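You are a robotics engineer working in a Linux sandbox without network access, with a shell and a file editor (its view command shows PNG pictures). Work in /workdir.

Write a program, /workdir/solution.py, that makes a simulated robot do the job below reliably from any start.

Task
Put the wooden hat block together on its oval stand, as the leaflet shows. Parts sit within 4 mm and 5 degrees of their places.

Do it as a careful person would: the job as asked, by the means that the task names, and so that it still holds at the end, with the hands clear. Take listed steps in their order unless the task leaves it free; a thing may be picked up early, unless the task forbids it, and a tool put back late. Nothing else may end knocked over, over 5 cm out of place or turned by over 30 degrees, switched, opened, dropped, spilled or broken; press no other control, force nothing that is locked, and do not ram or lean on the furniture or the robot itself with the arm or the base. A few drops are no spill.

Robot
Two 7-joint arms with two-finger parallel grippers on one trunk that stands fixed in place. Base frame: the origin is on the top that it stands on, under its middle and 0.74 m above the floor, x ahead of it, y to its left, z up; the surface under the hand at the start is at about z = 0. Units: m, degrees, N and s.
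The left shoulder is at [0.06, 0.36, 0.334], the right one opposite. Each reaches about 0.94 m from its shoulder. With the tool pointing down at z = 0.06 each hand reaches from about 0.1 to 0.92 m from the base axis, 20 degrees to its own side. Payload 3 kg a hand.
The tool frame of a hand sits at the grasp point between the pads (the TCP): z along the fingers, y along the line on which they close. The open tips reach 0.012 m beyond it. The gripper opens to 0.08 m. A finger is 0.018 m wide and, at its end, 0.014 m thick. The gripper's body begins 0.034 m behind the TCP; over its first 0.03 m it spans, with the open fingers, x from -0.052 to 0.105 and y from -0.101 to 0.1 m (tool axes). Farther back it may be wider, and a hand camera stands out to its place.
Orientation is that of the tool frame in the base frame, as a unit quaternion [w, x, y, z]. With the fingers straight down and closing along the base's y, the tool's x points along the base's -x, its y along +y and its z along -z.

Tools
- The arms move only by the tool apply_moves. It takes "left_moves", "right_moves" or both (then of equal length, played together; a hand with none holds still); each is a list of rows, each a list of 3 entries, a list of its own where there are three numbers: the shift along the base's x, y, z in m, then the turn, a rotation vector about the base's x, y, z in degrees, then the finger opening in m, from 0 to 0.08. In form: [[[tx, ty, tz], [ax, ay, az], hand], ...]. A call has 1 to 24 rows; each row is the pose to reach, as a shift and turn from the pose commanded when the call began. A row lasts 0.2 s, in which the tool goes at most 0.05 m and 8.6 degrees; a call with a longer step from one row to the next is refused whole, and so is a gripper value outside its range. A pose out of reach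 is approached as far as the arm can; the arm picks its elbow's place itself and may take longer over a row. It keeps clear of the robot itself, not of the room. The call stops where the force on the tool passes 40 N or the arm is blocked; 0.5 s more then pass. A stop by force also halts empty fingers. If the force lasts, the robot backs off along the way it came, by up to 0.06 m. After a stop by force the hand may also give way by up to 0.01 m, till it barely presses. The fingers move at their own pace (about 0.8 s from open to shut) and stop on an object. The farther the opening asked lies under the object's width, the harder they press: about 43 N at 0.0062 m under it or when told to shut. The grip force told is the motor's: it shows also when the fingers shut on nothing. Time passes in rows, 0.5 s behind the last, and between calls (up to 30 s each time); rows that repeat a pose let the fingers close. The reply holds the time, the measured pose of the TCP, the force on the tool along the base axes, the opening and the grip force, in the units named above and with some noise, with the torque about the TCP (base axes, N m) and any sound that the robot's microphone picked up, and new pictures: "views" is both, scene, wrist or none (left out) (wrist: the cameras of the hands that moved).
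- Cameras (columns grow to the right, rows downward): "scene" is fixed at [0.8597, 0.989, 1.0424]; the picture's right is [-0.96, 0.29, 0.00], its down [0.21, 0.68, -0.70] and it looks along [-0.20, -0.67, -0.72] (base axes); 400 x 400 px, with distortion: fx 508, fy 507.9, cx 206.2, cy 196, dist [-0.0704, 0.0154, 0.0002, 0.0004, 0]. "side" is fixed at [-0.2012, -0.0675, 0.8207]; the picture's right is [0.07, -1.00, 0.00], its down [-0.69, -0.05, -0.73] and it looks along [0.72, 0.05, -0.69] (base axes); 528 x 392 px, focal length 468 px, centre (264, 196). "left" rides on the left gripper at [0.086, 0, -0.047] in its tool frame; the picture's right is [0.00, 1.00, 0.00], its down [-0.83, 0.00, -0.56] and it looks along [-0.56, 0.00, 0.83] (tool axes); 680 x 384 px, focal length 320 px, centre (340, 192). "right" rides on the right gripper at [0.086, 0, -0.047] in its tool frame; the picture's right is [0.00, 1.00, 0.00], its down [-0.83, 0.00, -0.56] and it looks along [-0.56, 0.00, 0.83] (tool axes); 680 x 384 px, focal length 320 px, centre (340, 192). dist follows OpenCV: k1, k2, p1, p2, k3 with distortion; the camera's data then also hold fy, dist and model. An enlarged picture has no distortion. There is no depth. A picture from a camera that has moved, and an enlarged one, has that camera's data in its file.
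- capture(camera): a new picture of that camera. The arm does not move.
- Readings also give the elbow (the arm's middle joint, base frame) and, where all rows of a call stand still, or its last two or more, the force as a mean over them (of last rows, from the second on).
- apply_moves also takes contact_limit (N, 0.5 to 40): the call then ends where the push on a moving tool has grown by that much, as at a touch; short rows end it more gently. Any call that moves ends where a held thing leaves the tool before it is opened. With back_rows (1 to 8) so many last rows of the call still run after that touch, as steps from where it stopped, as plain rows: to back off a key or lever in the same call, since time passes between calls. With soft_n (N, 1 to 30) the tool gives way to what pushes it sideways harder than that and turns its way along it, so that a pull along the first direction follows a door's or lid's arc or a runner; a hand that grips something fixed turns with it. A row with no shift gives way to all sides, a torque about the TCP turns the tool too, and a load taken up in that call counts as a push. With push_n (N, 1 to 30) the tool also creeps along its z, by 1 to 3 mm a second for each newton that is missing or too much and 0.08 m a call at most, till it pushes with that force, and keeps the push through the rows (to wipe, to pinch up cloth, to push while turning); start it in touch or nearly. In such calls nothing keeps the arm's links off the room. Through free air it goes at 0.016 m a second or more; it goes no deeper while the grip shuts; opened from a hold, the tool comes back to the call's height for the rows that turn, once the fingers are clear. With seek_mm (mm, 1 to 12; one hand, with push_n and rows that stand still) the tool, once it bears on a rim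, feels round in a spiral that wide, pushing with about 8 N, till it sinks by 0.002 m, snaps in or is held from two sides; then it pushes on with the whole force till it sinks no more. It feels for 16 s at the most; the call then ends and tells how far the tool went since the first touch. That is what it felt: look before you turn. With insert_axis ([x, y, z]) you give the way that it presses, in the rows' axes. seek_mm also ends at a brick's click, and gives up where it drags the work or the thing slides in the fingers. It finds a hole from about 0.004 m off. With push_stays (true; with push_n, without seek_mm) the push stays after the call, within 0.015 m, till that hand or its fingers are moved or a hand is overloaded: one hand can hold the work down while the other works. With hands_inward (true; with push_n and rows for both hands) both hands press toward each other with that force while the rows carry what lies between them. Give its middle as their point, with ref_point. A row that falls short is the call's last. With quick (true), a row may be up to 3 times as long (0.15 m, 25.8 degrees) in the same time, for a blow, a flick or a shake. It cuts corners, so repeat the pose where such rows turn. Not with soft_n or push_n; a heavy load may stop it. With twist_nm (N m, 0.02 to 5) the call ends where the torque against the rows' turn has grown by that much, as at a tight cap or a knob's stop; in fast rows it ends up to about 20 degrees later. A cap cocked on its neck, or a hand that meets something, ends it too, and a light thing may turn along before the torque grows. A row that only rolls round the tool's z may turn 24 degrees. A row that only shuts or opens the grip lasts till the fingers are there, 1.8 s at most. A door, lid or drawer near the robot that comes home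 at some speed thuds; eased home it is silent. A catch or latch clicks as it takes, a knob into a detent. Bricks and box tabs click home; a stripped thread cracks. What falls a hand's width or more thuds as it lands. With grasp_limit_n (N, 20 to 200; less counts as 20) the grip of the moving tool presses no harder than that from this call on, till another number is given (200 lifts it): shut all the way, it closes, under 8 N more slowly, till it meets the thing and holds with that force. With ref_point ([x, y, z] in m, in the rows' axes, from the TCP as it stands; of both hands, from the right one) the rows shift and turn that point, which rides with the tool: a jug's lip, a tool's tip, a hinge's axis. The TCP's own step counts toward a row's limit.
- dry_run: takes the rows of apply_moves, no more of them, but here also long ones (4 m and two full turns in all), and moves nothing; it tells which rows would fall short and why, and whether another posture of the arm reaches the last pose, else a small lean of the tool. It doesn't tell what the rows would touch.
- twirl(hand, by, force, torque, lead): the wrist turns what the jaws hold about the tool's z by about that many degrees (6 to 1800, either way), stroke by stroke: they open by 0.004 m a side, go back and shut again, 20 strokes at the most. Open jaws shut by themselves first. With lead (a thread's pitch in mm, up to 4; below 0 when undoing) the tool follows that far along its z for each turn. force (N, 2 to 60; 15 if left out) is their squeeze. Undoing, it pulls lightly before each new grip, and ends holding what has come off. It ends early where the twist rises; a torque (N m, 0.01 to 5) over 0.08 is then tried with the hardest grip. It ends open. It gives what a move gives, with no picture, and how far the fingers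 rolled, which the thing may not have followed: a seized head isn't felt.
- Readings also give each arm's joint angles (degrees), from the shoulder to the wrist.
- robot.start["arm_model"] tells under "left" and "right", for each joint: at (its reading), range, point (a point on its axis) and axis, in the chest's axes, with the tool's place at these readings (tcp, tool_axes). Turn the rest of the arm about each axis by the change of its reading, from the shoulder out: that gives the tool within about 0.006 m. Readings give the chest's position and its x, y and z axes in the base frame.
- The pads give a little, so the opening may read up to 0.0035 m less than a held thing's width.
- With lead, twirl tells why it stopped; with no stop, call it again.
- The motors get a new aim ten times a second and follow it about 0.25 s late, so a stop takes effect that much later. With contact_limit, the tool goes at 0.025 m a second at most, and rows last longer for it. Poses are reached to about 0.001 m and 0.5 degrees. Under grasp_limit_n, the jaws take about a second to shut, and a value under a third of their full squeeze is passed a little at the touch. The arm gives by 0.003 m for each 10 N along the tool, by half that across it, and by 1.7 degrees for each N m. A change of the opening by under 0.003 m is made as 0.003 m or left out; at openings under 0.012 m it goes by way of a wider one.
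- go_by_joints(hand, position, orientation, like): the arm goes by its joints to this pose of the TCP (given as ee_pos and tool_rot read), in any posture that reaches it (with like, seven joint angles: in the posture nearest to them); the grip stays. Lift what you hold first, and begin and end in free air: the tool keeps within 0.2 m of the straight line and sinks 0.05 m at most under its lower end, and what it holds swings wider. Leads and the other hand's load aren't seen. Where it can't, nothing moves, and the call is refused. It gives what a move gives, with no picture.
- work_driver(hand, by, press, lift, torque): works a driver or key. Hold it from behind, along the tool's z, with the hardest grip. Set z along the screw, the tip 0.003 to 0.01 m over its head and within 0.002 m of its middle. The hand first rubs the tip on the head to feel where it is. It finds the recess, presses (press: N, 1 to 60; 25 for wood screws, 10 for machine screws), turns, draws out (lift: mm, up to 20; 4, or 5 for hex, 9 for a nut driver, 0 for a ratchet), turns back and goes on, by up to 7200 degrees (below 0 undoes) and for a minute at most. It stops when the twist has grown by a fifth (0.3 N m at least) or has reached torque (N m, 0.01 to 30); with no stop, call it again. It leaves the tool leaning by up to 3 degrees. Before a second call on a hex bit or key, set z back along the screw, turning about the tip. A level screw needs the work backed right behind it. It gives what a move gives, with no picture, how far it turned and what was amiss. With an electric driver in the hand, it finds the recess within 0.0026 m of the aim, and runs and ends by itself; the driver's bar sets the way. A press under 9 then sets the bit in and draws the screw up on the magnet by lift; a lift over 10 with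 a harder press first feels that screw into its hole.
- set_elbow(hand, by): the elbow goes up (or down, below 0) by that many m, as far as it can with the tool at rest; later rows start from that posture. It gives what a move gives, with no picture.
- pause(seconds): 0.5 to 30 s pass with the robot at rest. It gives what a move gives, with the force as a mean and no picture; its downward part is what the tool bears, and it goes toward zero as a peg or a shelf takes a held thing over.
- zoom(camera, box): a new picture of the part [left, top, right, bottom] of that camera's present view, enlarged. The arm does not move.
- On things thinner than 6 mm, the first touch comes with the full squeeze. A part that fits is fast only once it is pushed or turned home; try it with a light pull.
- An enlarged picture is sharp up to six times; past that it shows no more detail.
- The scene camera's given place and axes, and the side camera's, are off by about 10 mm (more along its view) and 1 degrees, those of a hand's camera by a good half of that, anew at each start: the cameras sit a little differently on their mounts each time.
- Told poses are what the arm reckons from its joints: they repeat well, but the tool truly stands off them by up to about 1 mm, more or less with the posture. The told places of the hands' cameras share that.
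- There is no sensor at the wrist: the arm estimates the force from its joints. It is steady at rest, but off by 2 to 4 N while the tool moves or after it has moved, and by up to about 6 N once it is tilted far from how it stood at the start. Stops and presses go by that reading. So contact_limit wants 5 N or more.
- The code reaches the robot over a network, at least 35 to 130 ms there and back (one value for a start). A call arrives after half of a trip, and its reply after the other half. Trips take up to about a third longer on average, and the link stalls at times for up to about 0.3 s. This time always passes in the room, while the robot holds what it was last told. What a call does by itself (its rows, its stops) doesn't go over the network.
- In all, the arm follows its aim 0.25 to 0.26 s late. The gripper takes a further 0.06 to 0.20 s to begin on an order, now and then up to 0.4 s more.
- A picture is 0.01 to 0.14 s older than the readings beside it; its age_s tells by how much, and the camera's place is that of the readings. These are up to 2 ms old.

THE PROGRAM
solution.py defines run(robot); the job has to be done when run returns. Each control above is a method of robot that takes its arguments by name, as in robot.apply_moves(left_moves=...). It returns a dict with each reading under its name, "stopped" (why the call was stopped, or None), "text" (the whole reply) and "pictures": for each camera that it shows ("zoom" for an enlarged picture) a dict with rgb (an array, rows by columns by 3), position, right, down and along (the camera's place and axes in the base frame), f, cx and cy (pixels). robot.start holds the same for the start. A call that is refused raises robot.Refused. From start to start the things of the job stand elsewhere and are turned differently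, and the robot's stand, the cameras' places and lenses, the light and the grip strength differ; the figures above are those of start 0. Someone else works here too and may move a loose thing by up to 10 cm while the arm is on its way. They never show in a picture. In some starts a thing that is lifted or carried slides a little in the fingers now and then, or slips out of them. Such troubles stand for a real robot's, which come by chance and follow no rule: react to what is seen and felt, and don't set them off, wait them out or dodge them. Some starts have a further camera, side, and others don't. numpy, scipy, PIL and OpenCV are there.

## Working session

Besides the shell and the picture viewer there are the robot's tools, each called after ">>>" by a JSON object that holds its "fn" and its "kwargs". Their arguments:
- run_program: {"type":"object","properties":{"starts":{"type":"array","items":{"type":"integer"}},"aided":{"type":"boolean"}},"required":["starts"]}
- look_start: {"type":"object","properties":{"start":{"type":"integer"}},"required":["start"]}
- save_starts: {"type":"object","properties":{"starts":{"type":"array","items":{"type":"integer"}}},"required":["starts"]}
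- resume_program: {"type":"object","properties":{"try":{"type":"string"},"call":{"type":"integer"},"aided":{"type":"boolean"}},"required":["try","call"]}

Start 0 reads:
time_s: 0.0
left_ee_pos: [0.57, 0.1924, 0.3201]
left_tool_rot: [0.0, 0.0, 1.0, 0.0]
left_wrist_force: [0.0, 0.0, 0.0]
left_torque: [0.0, 0.0, 0.0]
left_width: 0.08
left_finger_force: 0.1
left_joint angles: [11.8, -1.2, 6.4, 121.8, 0.1, 59.4, 18.1]
left_elbow: [0.132, 0.336, 0.6519]
right_ee_pos: [0.5774, -0.3016, 0.3074]
right_tool_rot: [0.0, 0.0, 1.0, 0.0]
right_wrist_force: [0.0, 0.0, 0.0]
right_torque: [0.0, 0.0, 0.0]
right_width: 0.08
right_finger_force: 0.1
right_joint angles: [3.9, -3.1, 2.6, 126.0, 0.2, 57.1, 6.3]
right_elbow: [0.125, -0.352, 0.6541]
chest position: [0.0, -0.0, 0.3339]
chest axes: [[1.0, 0.0, 0.0], [0.0, 1.0, 0.0], [0.0, 0.0, 1.0]]
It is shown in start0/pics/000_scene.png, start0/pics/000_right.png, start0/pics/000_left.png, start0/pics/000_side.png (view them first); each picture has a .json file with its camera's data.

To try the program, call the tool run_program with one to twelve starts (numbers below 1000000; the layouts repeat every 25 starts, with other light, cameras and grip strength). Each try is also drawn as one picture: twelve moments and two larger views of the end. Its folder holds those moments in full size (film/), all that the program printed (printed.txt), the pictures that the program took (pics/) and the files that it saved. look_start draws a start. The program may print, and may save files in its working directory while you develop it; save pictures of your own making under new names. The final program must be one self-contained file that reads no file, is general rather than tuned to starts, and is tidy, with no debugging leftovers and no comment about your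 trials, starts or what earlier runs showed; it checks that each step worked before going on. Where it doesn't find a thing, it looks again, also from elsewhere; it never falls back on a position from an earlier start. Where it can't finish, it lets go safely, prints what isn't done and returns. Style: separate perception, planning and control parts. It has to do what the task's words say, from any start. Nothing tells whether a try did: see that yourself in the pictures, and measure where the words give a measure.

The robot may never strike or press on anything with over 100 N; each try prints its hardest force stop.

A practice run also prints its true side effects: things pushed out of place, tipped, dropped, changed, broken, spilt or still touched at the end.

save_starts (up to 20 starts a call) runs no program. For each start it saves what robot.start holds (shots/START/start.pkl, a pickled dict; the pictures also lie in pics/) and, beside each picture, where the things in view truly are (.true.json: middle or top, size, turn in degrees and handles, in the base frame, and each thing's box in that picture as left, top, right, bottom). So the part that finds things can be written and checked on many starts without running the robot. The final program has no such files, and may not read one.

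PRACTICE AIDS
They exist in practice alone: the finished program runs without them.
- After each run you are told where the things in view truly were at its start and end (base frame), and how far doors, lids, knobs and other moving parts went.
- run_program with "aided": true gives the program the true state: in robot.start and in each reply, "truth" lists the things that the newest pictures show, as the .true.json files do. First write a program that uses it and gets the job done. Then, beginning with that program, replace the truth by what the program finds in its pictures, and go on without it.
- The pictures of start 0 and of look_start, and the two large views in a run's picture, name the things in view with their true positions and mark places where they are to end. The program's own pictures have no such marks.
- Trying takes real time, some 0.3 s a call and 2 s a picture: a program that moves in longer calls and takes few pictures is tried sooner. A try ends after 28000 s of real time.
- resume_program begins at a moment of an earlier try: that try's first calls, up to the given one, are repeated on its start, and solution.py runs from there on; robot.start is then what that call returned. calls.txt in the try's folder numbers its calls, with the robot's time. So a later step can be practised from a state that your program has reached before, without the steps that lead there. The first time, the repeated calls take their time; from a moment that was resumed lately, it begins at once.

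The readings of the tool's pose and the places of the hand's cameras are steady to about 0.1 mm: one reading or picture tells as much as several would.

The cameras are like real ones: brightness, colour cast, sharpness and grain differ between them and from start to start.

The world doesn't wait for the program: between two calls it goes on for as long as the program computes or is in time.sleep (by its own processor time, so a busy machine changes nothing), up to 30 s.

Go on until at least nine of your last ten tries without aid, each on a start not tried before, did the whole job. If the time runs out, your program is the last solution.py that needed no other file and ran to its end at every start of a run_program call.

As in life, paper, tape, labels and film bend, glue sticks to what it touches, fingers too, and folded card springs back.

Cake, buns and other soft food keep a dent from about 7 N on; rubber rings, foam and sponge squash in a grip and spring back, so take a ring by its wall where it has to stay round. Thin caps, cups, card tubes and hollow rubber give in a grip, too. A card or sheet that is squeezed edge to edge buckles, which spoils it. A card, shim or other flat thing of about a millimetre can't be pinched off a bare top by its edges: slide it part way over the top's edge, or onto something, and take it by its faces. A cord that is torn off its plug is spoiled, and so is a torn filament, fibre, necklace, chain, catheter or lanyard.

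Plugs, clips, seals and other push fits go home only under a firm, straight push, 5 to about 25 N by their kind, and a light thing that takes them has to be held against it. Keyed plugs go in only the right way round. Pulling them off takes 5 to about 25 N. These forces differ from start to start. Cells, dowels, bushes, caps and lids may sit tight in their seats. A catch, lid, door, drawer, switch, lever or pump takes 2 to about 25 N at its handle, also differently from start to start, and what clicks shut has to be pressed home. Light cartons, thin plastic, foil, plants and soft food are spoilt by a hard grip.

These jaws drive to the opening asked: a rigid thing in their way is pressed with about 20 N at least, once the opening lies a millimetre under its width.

```bash
cd /workdir; ls -laR . | head -50; cat start0/pics/*.json; nproc; python -V; pip list 2>/dev/null
```

```text
.:
total 16
drwxr-xr-x  4 agent agent 4096 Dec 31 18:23 .
drwxr-xr-x 22 root  root  4096 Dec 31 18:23 ..
drwxr-xr-x  2 agent agent 4096 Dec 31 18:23 pics
drwxr-xr-x  3 agent agent 4096 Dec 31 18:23 start0

./pics:
total 8
drwxr-xr-x 2 agent agent 4096 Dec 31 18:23 .
drwxr-xr-x 4 agent agent 4096 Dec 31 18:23 ..

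./start0:
total 12
drwxr-xr-x 3 agent agent 4096 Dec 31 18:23 .
drwxr-xr-x 4 agent agent 4096 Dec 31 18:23 ..
drwxr-xr-x 2 agent agent 4096 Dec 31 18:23 pics

./start0/pics:
total 1248
drwxr-xr-x 2 agent agent   4096 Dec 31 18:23 .
drwxr-xr-x 3 agent agent   4096 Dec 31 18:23 ..
-rw-r--r-- 1 agent agent    194 Jan  1  1970 000_left.json
-rw-r--r-- 1 agent agent 393667 Jan  1  1970 000_left.png
-rw-r--r-- 1 agent agent    193 Jan  1  1970 000_right.json
-rw-r--r-- 1 agent agent 278212 Jan  1  1970 000_right.png
-rw-r--r-- 1 agent agent    275 Jan  1  1970 000_scene.json
-rw-r--r-- 1 agent agent 250937 Jan  1  1970 000_scene.png
-rw-r--r-- 1 agent agent    198 Jan  1  1970 000_side.json
-rw-r--r-- 1 agent agent 319793 Jan  1  1970 000_side.png
{"position": [0.484, 0.1913, 0.3679], "right": [0.0007, 1.0, 0.0006], "down": [0.8265, -0.0009, 0.5628], "along": [0.5628, 0.0001, -0.8265], "f": 320.4, "cx": 340.0, "cy": 192.0, "age_s": 0.019}{"position": [0.4916, -0.3022, 0.3535], "right": [0.0007, 1.0, 0.0005], "down": [0.8268, -0.0009, 0.5625], "along": [0.5625, 0.0, -0.8268], "f": 320.4, "cx": 340.0, "cy": 192.0, "age_s": 0.016}{"position": [0.8597, 0.989, 1.0424], "right": [-0.9562, 0.2928, 0.0], "down": [0.2097, 0.6848, -0.6979], "along": [-0.2044, -0.6674, -0.7162], "f": 508.0, "cx": 206.2, "cy": 196.0, "fy": 507.9, "dist": [-0.0704, 0.0154, 0.0002, 0.0004, 0], "model": "radial", "age_s": 0.065}{"position": [-0.2012, -0.0675, 0.8207], "right": [0.0721, -0.9974, 0.0], "down": [-0.686, -0.0496, -0.7259], "along": [0.724, 0.0523, -0.6878], "f": 468.1, "cx": 264.0, "cy": 196.0, "age_s": 0.074}2
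Python 3.13.15
```

View /workdir/start0/pics/000_scene.png

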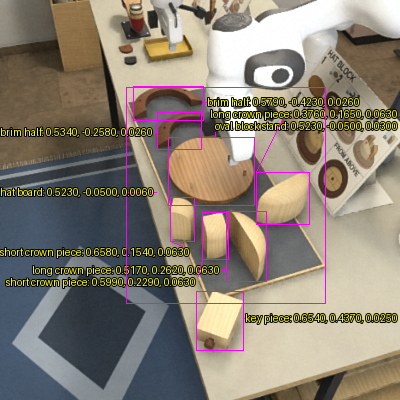

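View /workdir/start0/pics/000_right.png

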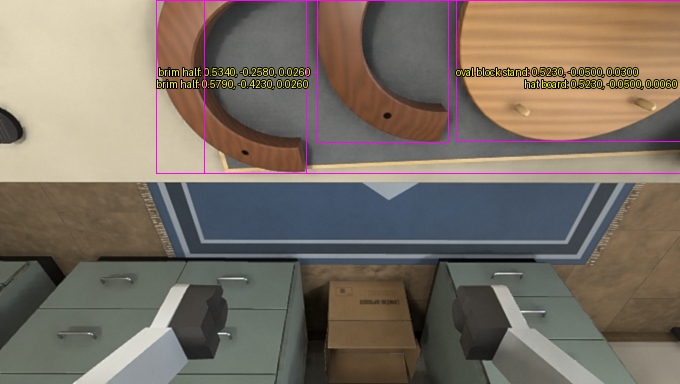

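View /workdir/start0/pics/000_left.png

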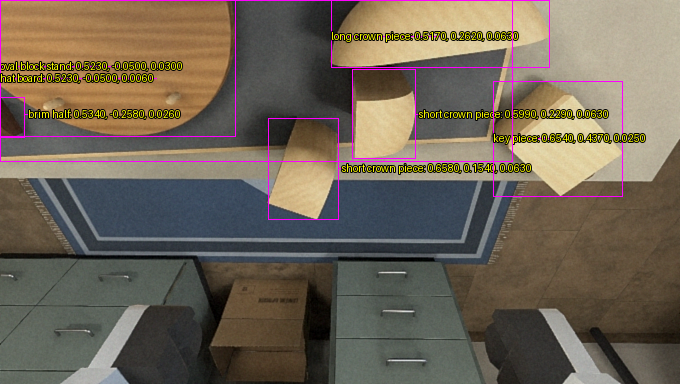

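View /workdir/start0/pics/000_side.png

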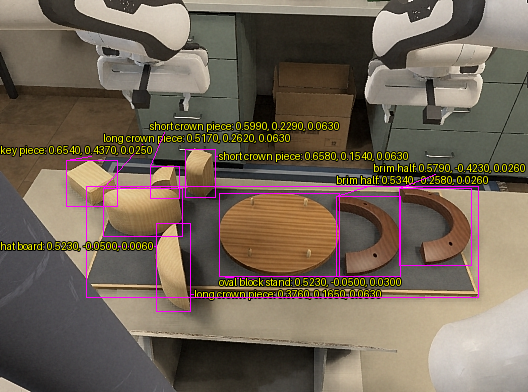

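>>> {"fn": "save_starts", "kwargs": {"starts": [0,1,2,3,4,5,6,7,8,9,10,11,12]}}

```text
shots/0: start.pkl, pics/000_scene.true.json, pics/000_right.true.json, pics/000_left.true.json, pics/000_side.true.json
shots/1: start.pkl, pics/000_scene.true.json, pics/000_right.true.json, pics/000_left.true.json, pics/000_side.true.json
shots/2: start.pkl, pics/000_scene.true.json, pics/000_right.true.json, pics/000_left.true.json, pics/000_side.true.json
shots/3: start.pkl, pics/000_scene.true.json, pics/000_right.true.json, pics/000_left.true.json, pics/000_side.true.json
shots/4: start.pkl, pics/000_scene.true.json, pics/000_right.true.json, pics/000_left.true.json, pics/000_side.true.json
shots/5: start.pkl, pics/000_scene.true.json, pics/000_right.true.json, pics/000_left.true.json, pics/000_side.true.json
shots/6: start.pkl, pics/000_scene.true.json, pics/000_right.true.json, pics/000_left.true.json, pics/000_side.true.json
shots/7: start.pkl, pics/000_scene.true.json, pics/000_right.true.json, pics/000_left.true.json, pics/000_side.true.json
shots/8: start.pkl, pics/000_scene.true.json, pics/000_right.true.json, pics/000_left.true.json, pics/000_side.true.json
shots/9: start.pkl, pics/000_scene.true.json, pics/000_right.true.json, pics/000_left.true.json, pics/000_side.true.json
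shots/10: start.pkl, pics/000_scene.true.json, pics/000_right.true.json, pics/000_left.true.json, pics/000_side.true.json
shots/11: start.pkl, pics/000_scene.true.json, pics/000_right.true.json, pics/000_left.true.json, pics/000_side.true.json
shots/12: start.pkl, pics/000_scene.true.json, pics/000_right.true.json, pics/000_left.true.json, pics/000_side.true.json
```

```bash
cd /workdir; ls -R shots | head -40; cat shots/0/pics/*scene.true.json; python -c "
import pickle
d=pickle.load(open('shots/0/start.pkl','rb'))
for k,v in d.items():
    if k!='pictures': print(k,v)
for k,v in d['pictures'].items(): print(k,{a:b for a,b in v.items() if a!='rgb'})
"
```

```text
shots:
0
1
10
11
12
2
3
4
5
6
7
8
9

shots/0:
pics
start.pkl

shots/0/pics:
000_left.json
000_left.png
000_left.true.json
000_right.json
000_right.png
000_right.true.json
000_scene.json
000_scene.png
000_scene.true.json
000_side.json
000_side.png
000_side.true.json

shots/1:
pics
start.pkl

shots/1/pics:
000_left.json
000_left.png
{"time_s": 0.0, "things": [{"name": "oval block stand", "centre": [0.523, -0.05, 0.03], "size": [0.274, 0.244, 0.037], "yaw": 93.0, "tilt": 0, "foot_top_z": [0.011, 0.048], "box": [168, 137, 254, 205]}, {"name": "brim half", "centre": [0.534, -0.258, 0.026], "size": [0.132, 0.236, 0.03], "yaw": -87.0, "tilt": 0, "foot_top_z": [0.011, 0.041], "box": [157, 112, 201, 149]}, {"name": "brim half", "centre": [0.579, -0.423, 0.026], "size": [0.132, 0.236, 0.03], "yaw": -84.0, "tilt": 0, "foot_top_z": [0.011, 0.041], "box": [133, 86, 203, 120]}, {"name": "long crown piece", "centre": [0.376, 0.165, 0.063], "size": [0.169, 0.05, 0.104], "yaw": 18.0, "tilt": 0, "foot_top_z": [0.011, 0.115], "box": [256, 172, 309, 224]}, {"name": "long crown piece", "centre": [0.517, 0.262, 0.063], "size": [0.169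, 0.05, 0.104], "yaw": 98.0, "tilt": 0, "foot_top_z": [0.011, 0.115], "box": [226, 211, 266, 281]}, {"name": "short crown piece", "centre": [0.658, 0.154, 0.063], "size": [0.054, 0.05, 0.104], "yaw": 157.0, "tilt": 0, "foot_top_z": [0.011, 0.115], "box": [170, 197, 194, 241]}, {"name": "short crown piece", "centre": [0.599, 0.229, 0.063], "size": [0.054, 0.05, 0.104], "yaw": 90.0, "tilt": 0, "foot_top_z": [0.011, 0.115], "box": [202, 212, 228, 259]}, {"name": "key piece", "centre": [0.654, 0.437, 0.025], "size": [0.072, 0.05, 0.124], "yaw": -38.0, "tilt": 90, "foot_top_z": [0.0, 0.05], "box": [196, 291, 243, 350]}, {"name": "hat board", "centre": [0.523, -0.05, 0.006], "size": [0.82, 0.31, 0.011], "yaw": 93.0, "tilt": 0, "foot_top_z": [0.0, 0.011], "box": [126, 87, 325, 303]}]}stopped None
text time_s: 0.0
left_ee_pos: [0.57, 0.1924, 0.3201]
left_tool_rot: [0.0, 0.0, 1.0, 0.0]
left_wrist_force: [0.0, 0.0, 0.0]
left_torque: [0.0, 0.0, 0.0]
left_width: 0.08
left_finger_force: 0.1
left_joint angles: [11.8, -1.2, 6.4, 121.8, 0.1, 59.4, 18.1]
left_elbow: [0.132, 0.336, 0.6519]
right_ee_pos: [0.5774, -0.3016, 0.3074]
right_tool_rot: [0.0, 0.0, 1.0, 0.0]
right_wrist_force: [0.0, 0.0, 0.0]
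right_torque: [0.0, 0.0, 0.0]
right_width: 0.08
right_finger_force: 0.1
right_joint angles: [3.9, -3.1, 2.6, 126.0, 0.2, 57.1, 6.3]
right_elbow: [0.125, -0.352, 0.6541]
chest position: [0.0, -0.0, 0.3339]
chest axes: [[1.0, 0.0, 0.0], [0.0, 1.0, 0.0], [0.0, 0.0, 1.0]]
time_s 0.0
left_ee_pos [0.57, 0.1924, 0.3201]
left_tool_rot [0.0, 0.0, 1.0, 0.0]
left_wrist_force [0.0, 0.0, 0.0]
left_torque [0.0, 0.0, 0.0]
left_width 0.08
left_finger_force 0.1
left_joint angles [11.8, -1.2, 6.4, 121.8, 0.1, 59.4, 18.1]
left_elbow [0.132, 0.336, 0.6519]
right_ee_pos [0.5774, -0.3016, 0.3074]
right_tool_rot [0.0, 0.0, 1.0, 0.0]
right_wrist_force [0.0, 0.0, 0.0]
right_torque [0.0, 0.0, 0.0]
right_width 0.08
right_finger_force 0.1
right_joint angles [3.9, -3.1, 2.6, 126.0, 0.2, 57.1, 6.3]
right_elbow [0.125, -0.352, 0.6541]
chest position [0.0, -0.0, 0.3339]
chest axes [[1.0, 0.0, 0.0], [0.0, 1.0, 0.0], [0.0, 0.0, 1.0]]
arm_model {'left': {'at': [11.77, -1.16, 6.4, 121.76, 0.15, 59.37, 18.1], 'range': [[-164.0, 164.0], [-99.0, 99.0], [-164.0, 164.0], [6.0, 174.0], [-164.0, 164.0], [-33.0, 179.0], [-209.0, 119.0]], 'point': [[0.06, 0.36, 0.0], [0.06, 0.36, 0.0], [0.0537, 0.3613, 0.316], [0.1321, 0.3356, 0.3176], [0.4861, 0.2197, 0.1931], [0.4861, 0.2197, 0.1931], [0.5698, 0.1924, 0.0862]], 'axis': [[0.0, 0.0, -1.0], [0.204, 0.979, 0.0], [0.0198, -0.0041, -0.9998], [0.3118, 0.9501, 0.0023], [-0.8181, 0.2673, 0.5091], [0.3106, 0.9506, 0.0001], [-0.0005, 0.0001, 1.0]], 'slides': [False, False, False, False, False, False, False], 'tcp': [0.5699, 0.1923, -0.0138], 'tool_axes': [[-1.0, -0.0001, -0.0005], [-0.0001, 1.0, -0.0001], [0.0005, -0.0001, -1.0]]}, 'right': {'at': [3.86, -3.05, 2.56, 126.0, 0.15, 57.06, 6.32], 'range': [[-164.0, 164.0], [-99.0, 99.0], [-164.0, 164.0], [6.0, 174.0], [-164.0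, 164.0], [-33.0, 179.0], [-209.0, 119.0]], 'point': [[0.06, -0.36, 0.0], [0.06, -0.36, 0.0], [0.0432, -0.3611, 0.3156], [0.1251, -0.3519, 0.32], [0.4899, -0.3112, 0.1804], [0.4899, -0.3112, 0.1804], [0.5774, -0.3015, 0.0734]], 'axis': [[0.0, 0.0, 1.0], [-0.0674, 0.9977, 0.0], [-0.0531, -0.0036, 0.9986], [-0.1118, 0.9937, -0.0024], [0.8341, 0.0925, -0.5439], [-0.1103, 0.9939, -0.0001], [0.0, -0.0001, -1.0]], 'slides': [False, False, False, False, False, False, False], 'tcp': [0.5774, -0.3015, -0.0266], 'tool_axes': [[-1.0, -0.0002, 0.0], [-0.0002, 1.0, -0.0001], [0.0, -0.0001, -1.0]]}}
scene {'position': array([0.8597, 0.989 , 1.0424]), 'right': array([-0.9562,  0.2928,  0.    ]), 'down': array([ 0.2097,  0.6848, -0.6979]), 'along': array([-0.2044, -0.6674, -0.7162]), 'f': 508.0, 'cx': 206.2, 'cy': 196.0, 'fy': 507.9, 'dist': array([-0.0704,  0.0154,  0.0002,  0.0004,  0.    ]), 'model': 'radial', 'age_s': 0.065}
right {'position': array([ 0.4916, -0.3022,  0.3535]), 'right': array([7.e-04, 1.e+00, 5.e-04]), 'down': array([ 0.8268, -0.0009,  0.5625]), 'along': array([ 0.5625,  0.    , -0.8268]), 'f': 320.4, 'cx': 340.0, 'cy': 192.0, 'age_s': 0.016}
left {'position': array([0.484 , 0.1913, 0.3679]), 'right': array([7.e-04, 1.e+00, 6.e-04]), 'down': array([ 0.8265, -0.0009,  0.5628]), 'along': array([ 5.628e-01,  1.000e-04, -8.265e-01]), 'f': 320.4, 'cx': 340.0, 'cy': 192.0, 'age_s': 0.019}
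side {'position': array([-0.2012, -0.0675,  0.8207]), 'right': array([ 0.0721, -0.9974,  0.    ]), 'down': array([-0.686 , -0.0496, -0.7259]), 'along': array([ 0.724 ,  0.0523, -0.6878]), 'f': 468.1, 'cx': 264.0, 'cy': 196.0, 'age_s': 0.074}
```

>>> {"fn": "save_starts", "kwargs": {"starts": [13,14,15,16,17,18,19,20,21,22,23,24]}}

```text
shots/13: start.pkl, pics/000_scene.true.json, pics/000_right.true.json, pics/000_left.true.json, pics/000_side.true.json
shots/14: start.pkl, pics/000_scene.true.json, pics/000_right.true.json, pics/000_left.true.json, pics/000_side.true.json
shots/15: start.pkl, pics/000_scene.true.json, pics/000_right.true.json, pics/000_left.true.json, pics/000_side.true.json
shots/16: start.pkl, pics/000_scene.true.json, pics/000_right.true.json, pics/000_left.true.json, pics/000_side.true.json
shots/17: start.pkl, pics/000_scene.true.json, pics/000_right.true.json, pics/000_left.true.json, pics/000_side.true.json
shots/18: start.pkl, pics/000_scene.true.json, pics/000_right.true.json, pics/000_left.true.json, pics/000_side.true.json
shots/19: start.pkl, pics/000_scene.true.json, pics/000_right.true.json, pics/000_left.true.json, pics/000_side.true.json
shots/20: start.pkl, pics/000_scene.true.json, pics/000_right.true.json, pics/000_left.true.json, pics/000_side.true.json
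shots/21: start.pkl, pics/000_scene.true.json, pics/000_right.true.json, pics/000_left.true.json, pics/000_side.true.json
shots/22: start.pkl, pics/000_scene.true.json, pics/000_right.true.json, pics/000_left.true.json, pics/000_side.true.json
shots/23: start.pkl, pics/000_scene.true.json, pics/000_right.true.json, pics/000_left.true.json, pics/000_side.true.json
shots/24: start.pkl, pics/000_scene.true.json, pics/000_right.true.json, pics/000_left.true.json, pics/000_side.true.json
```

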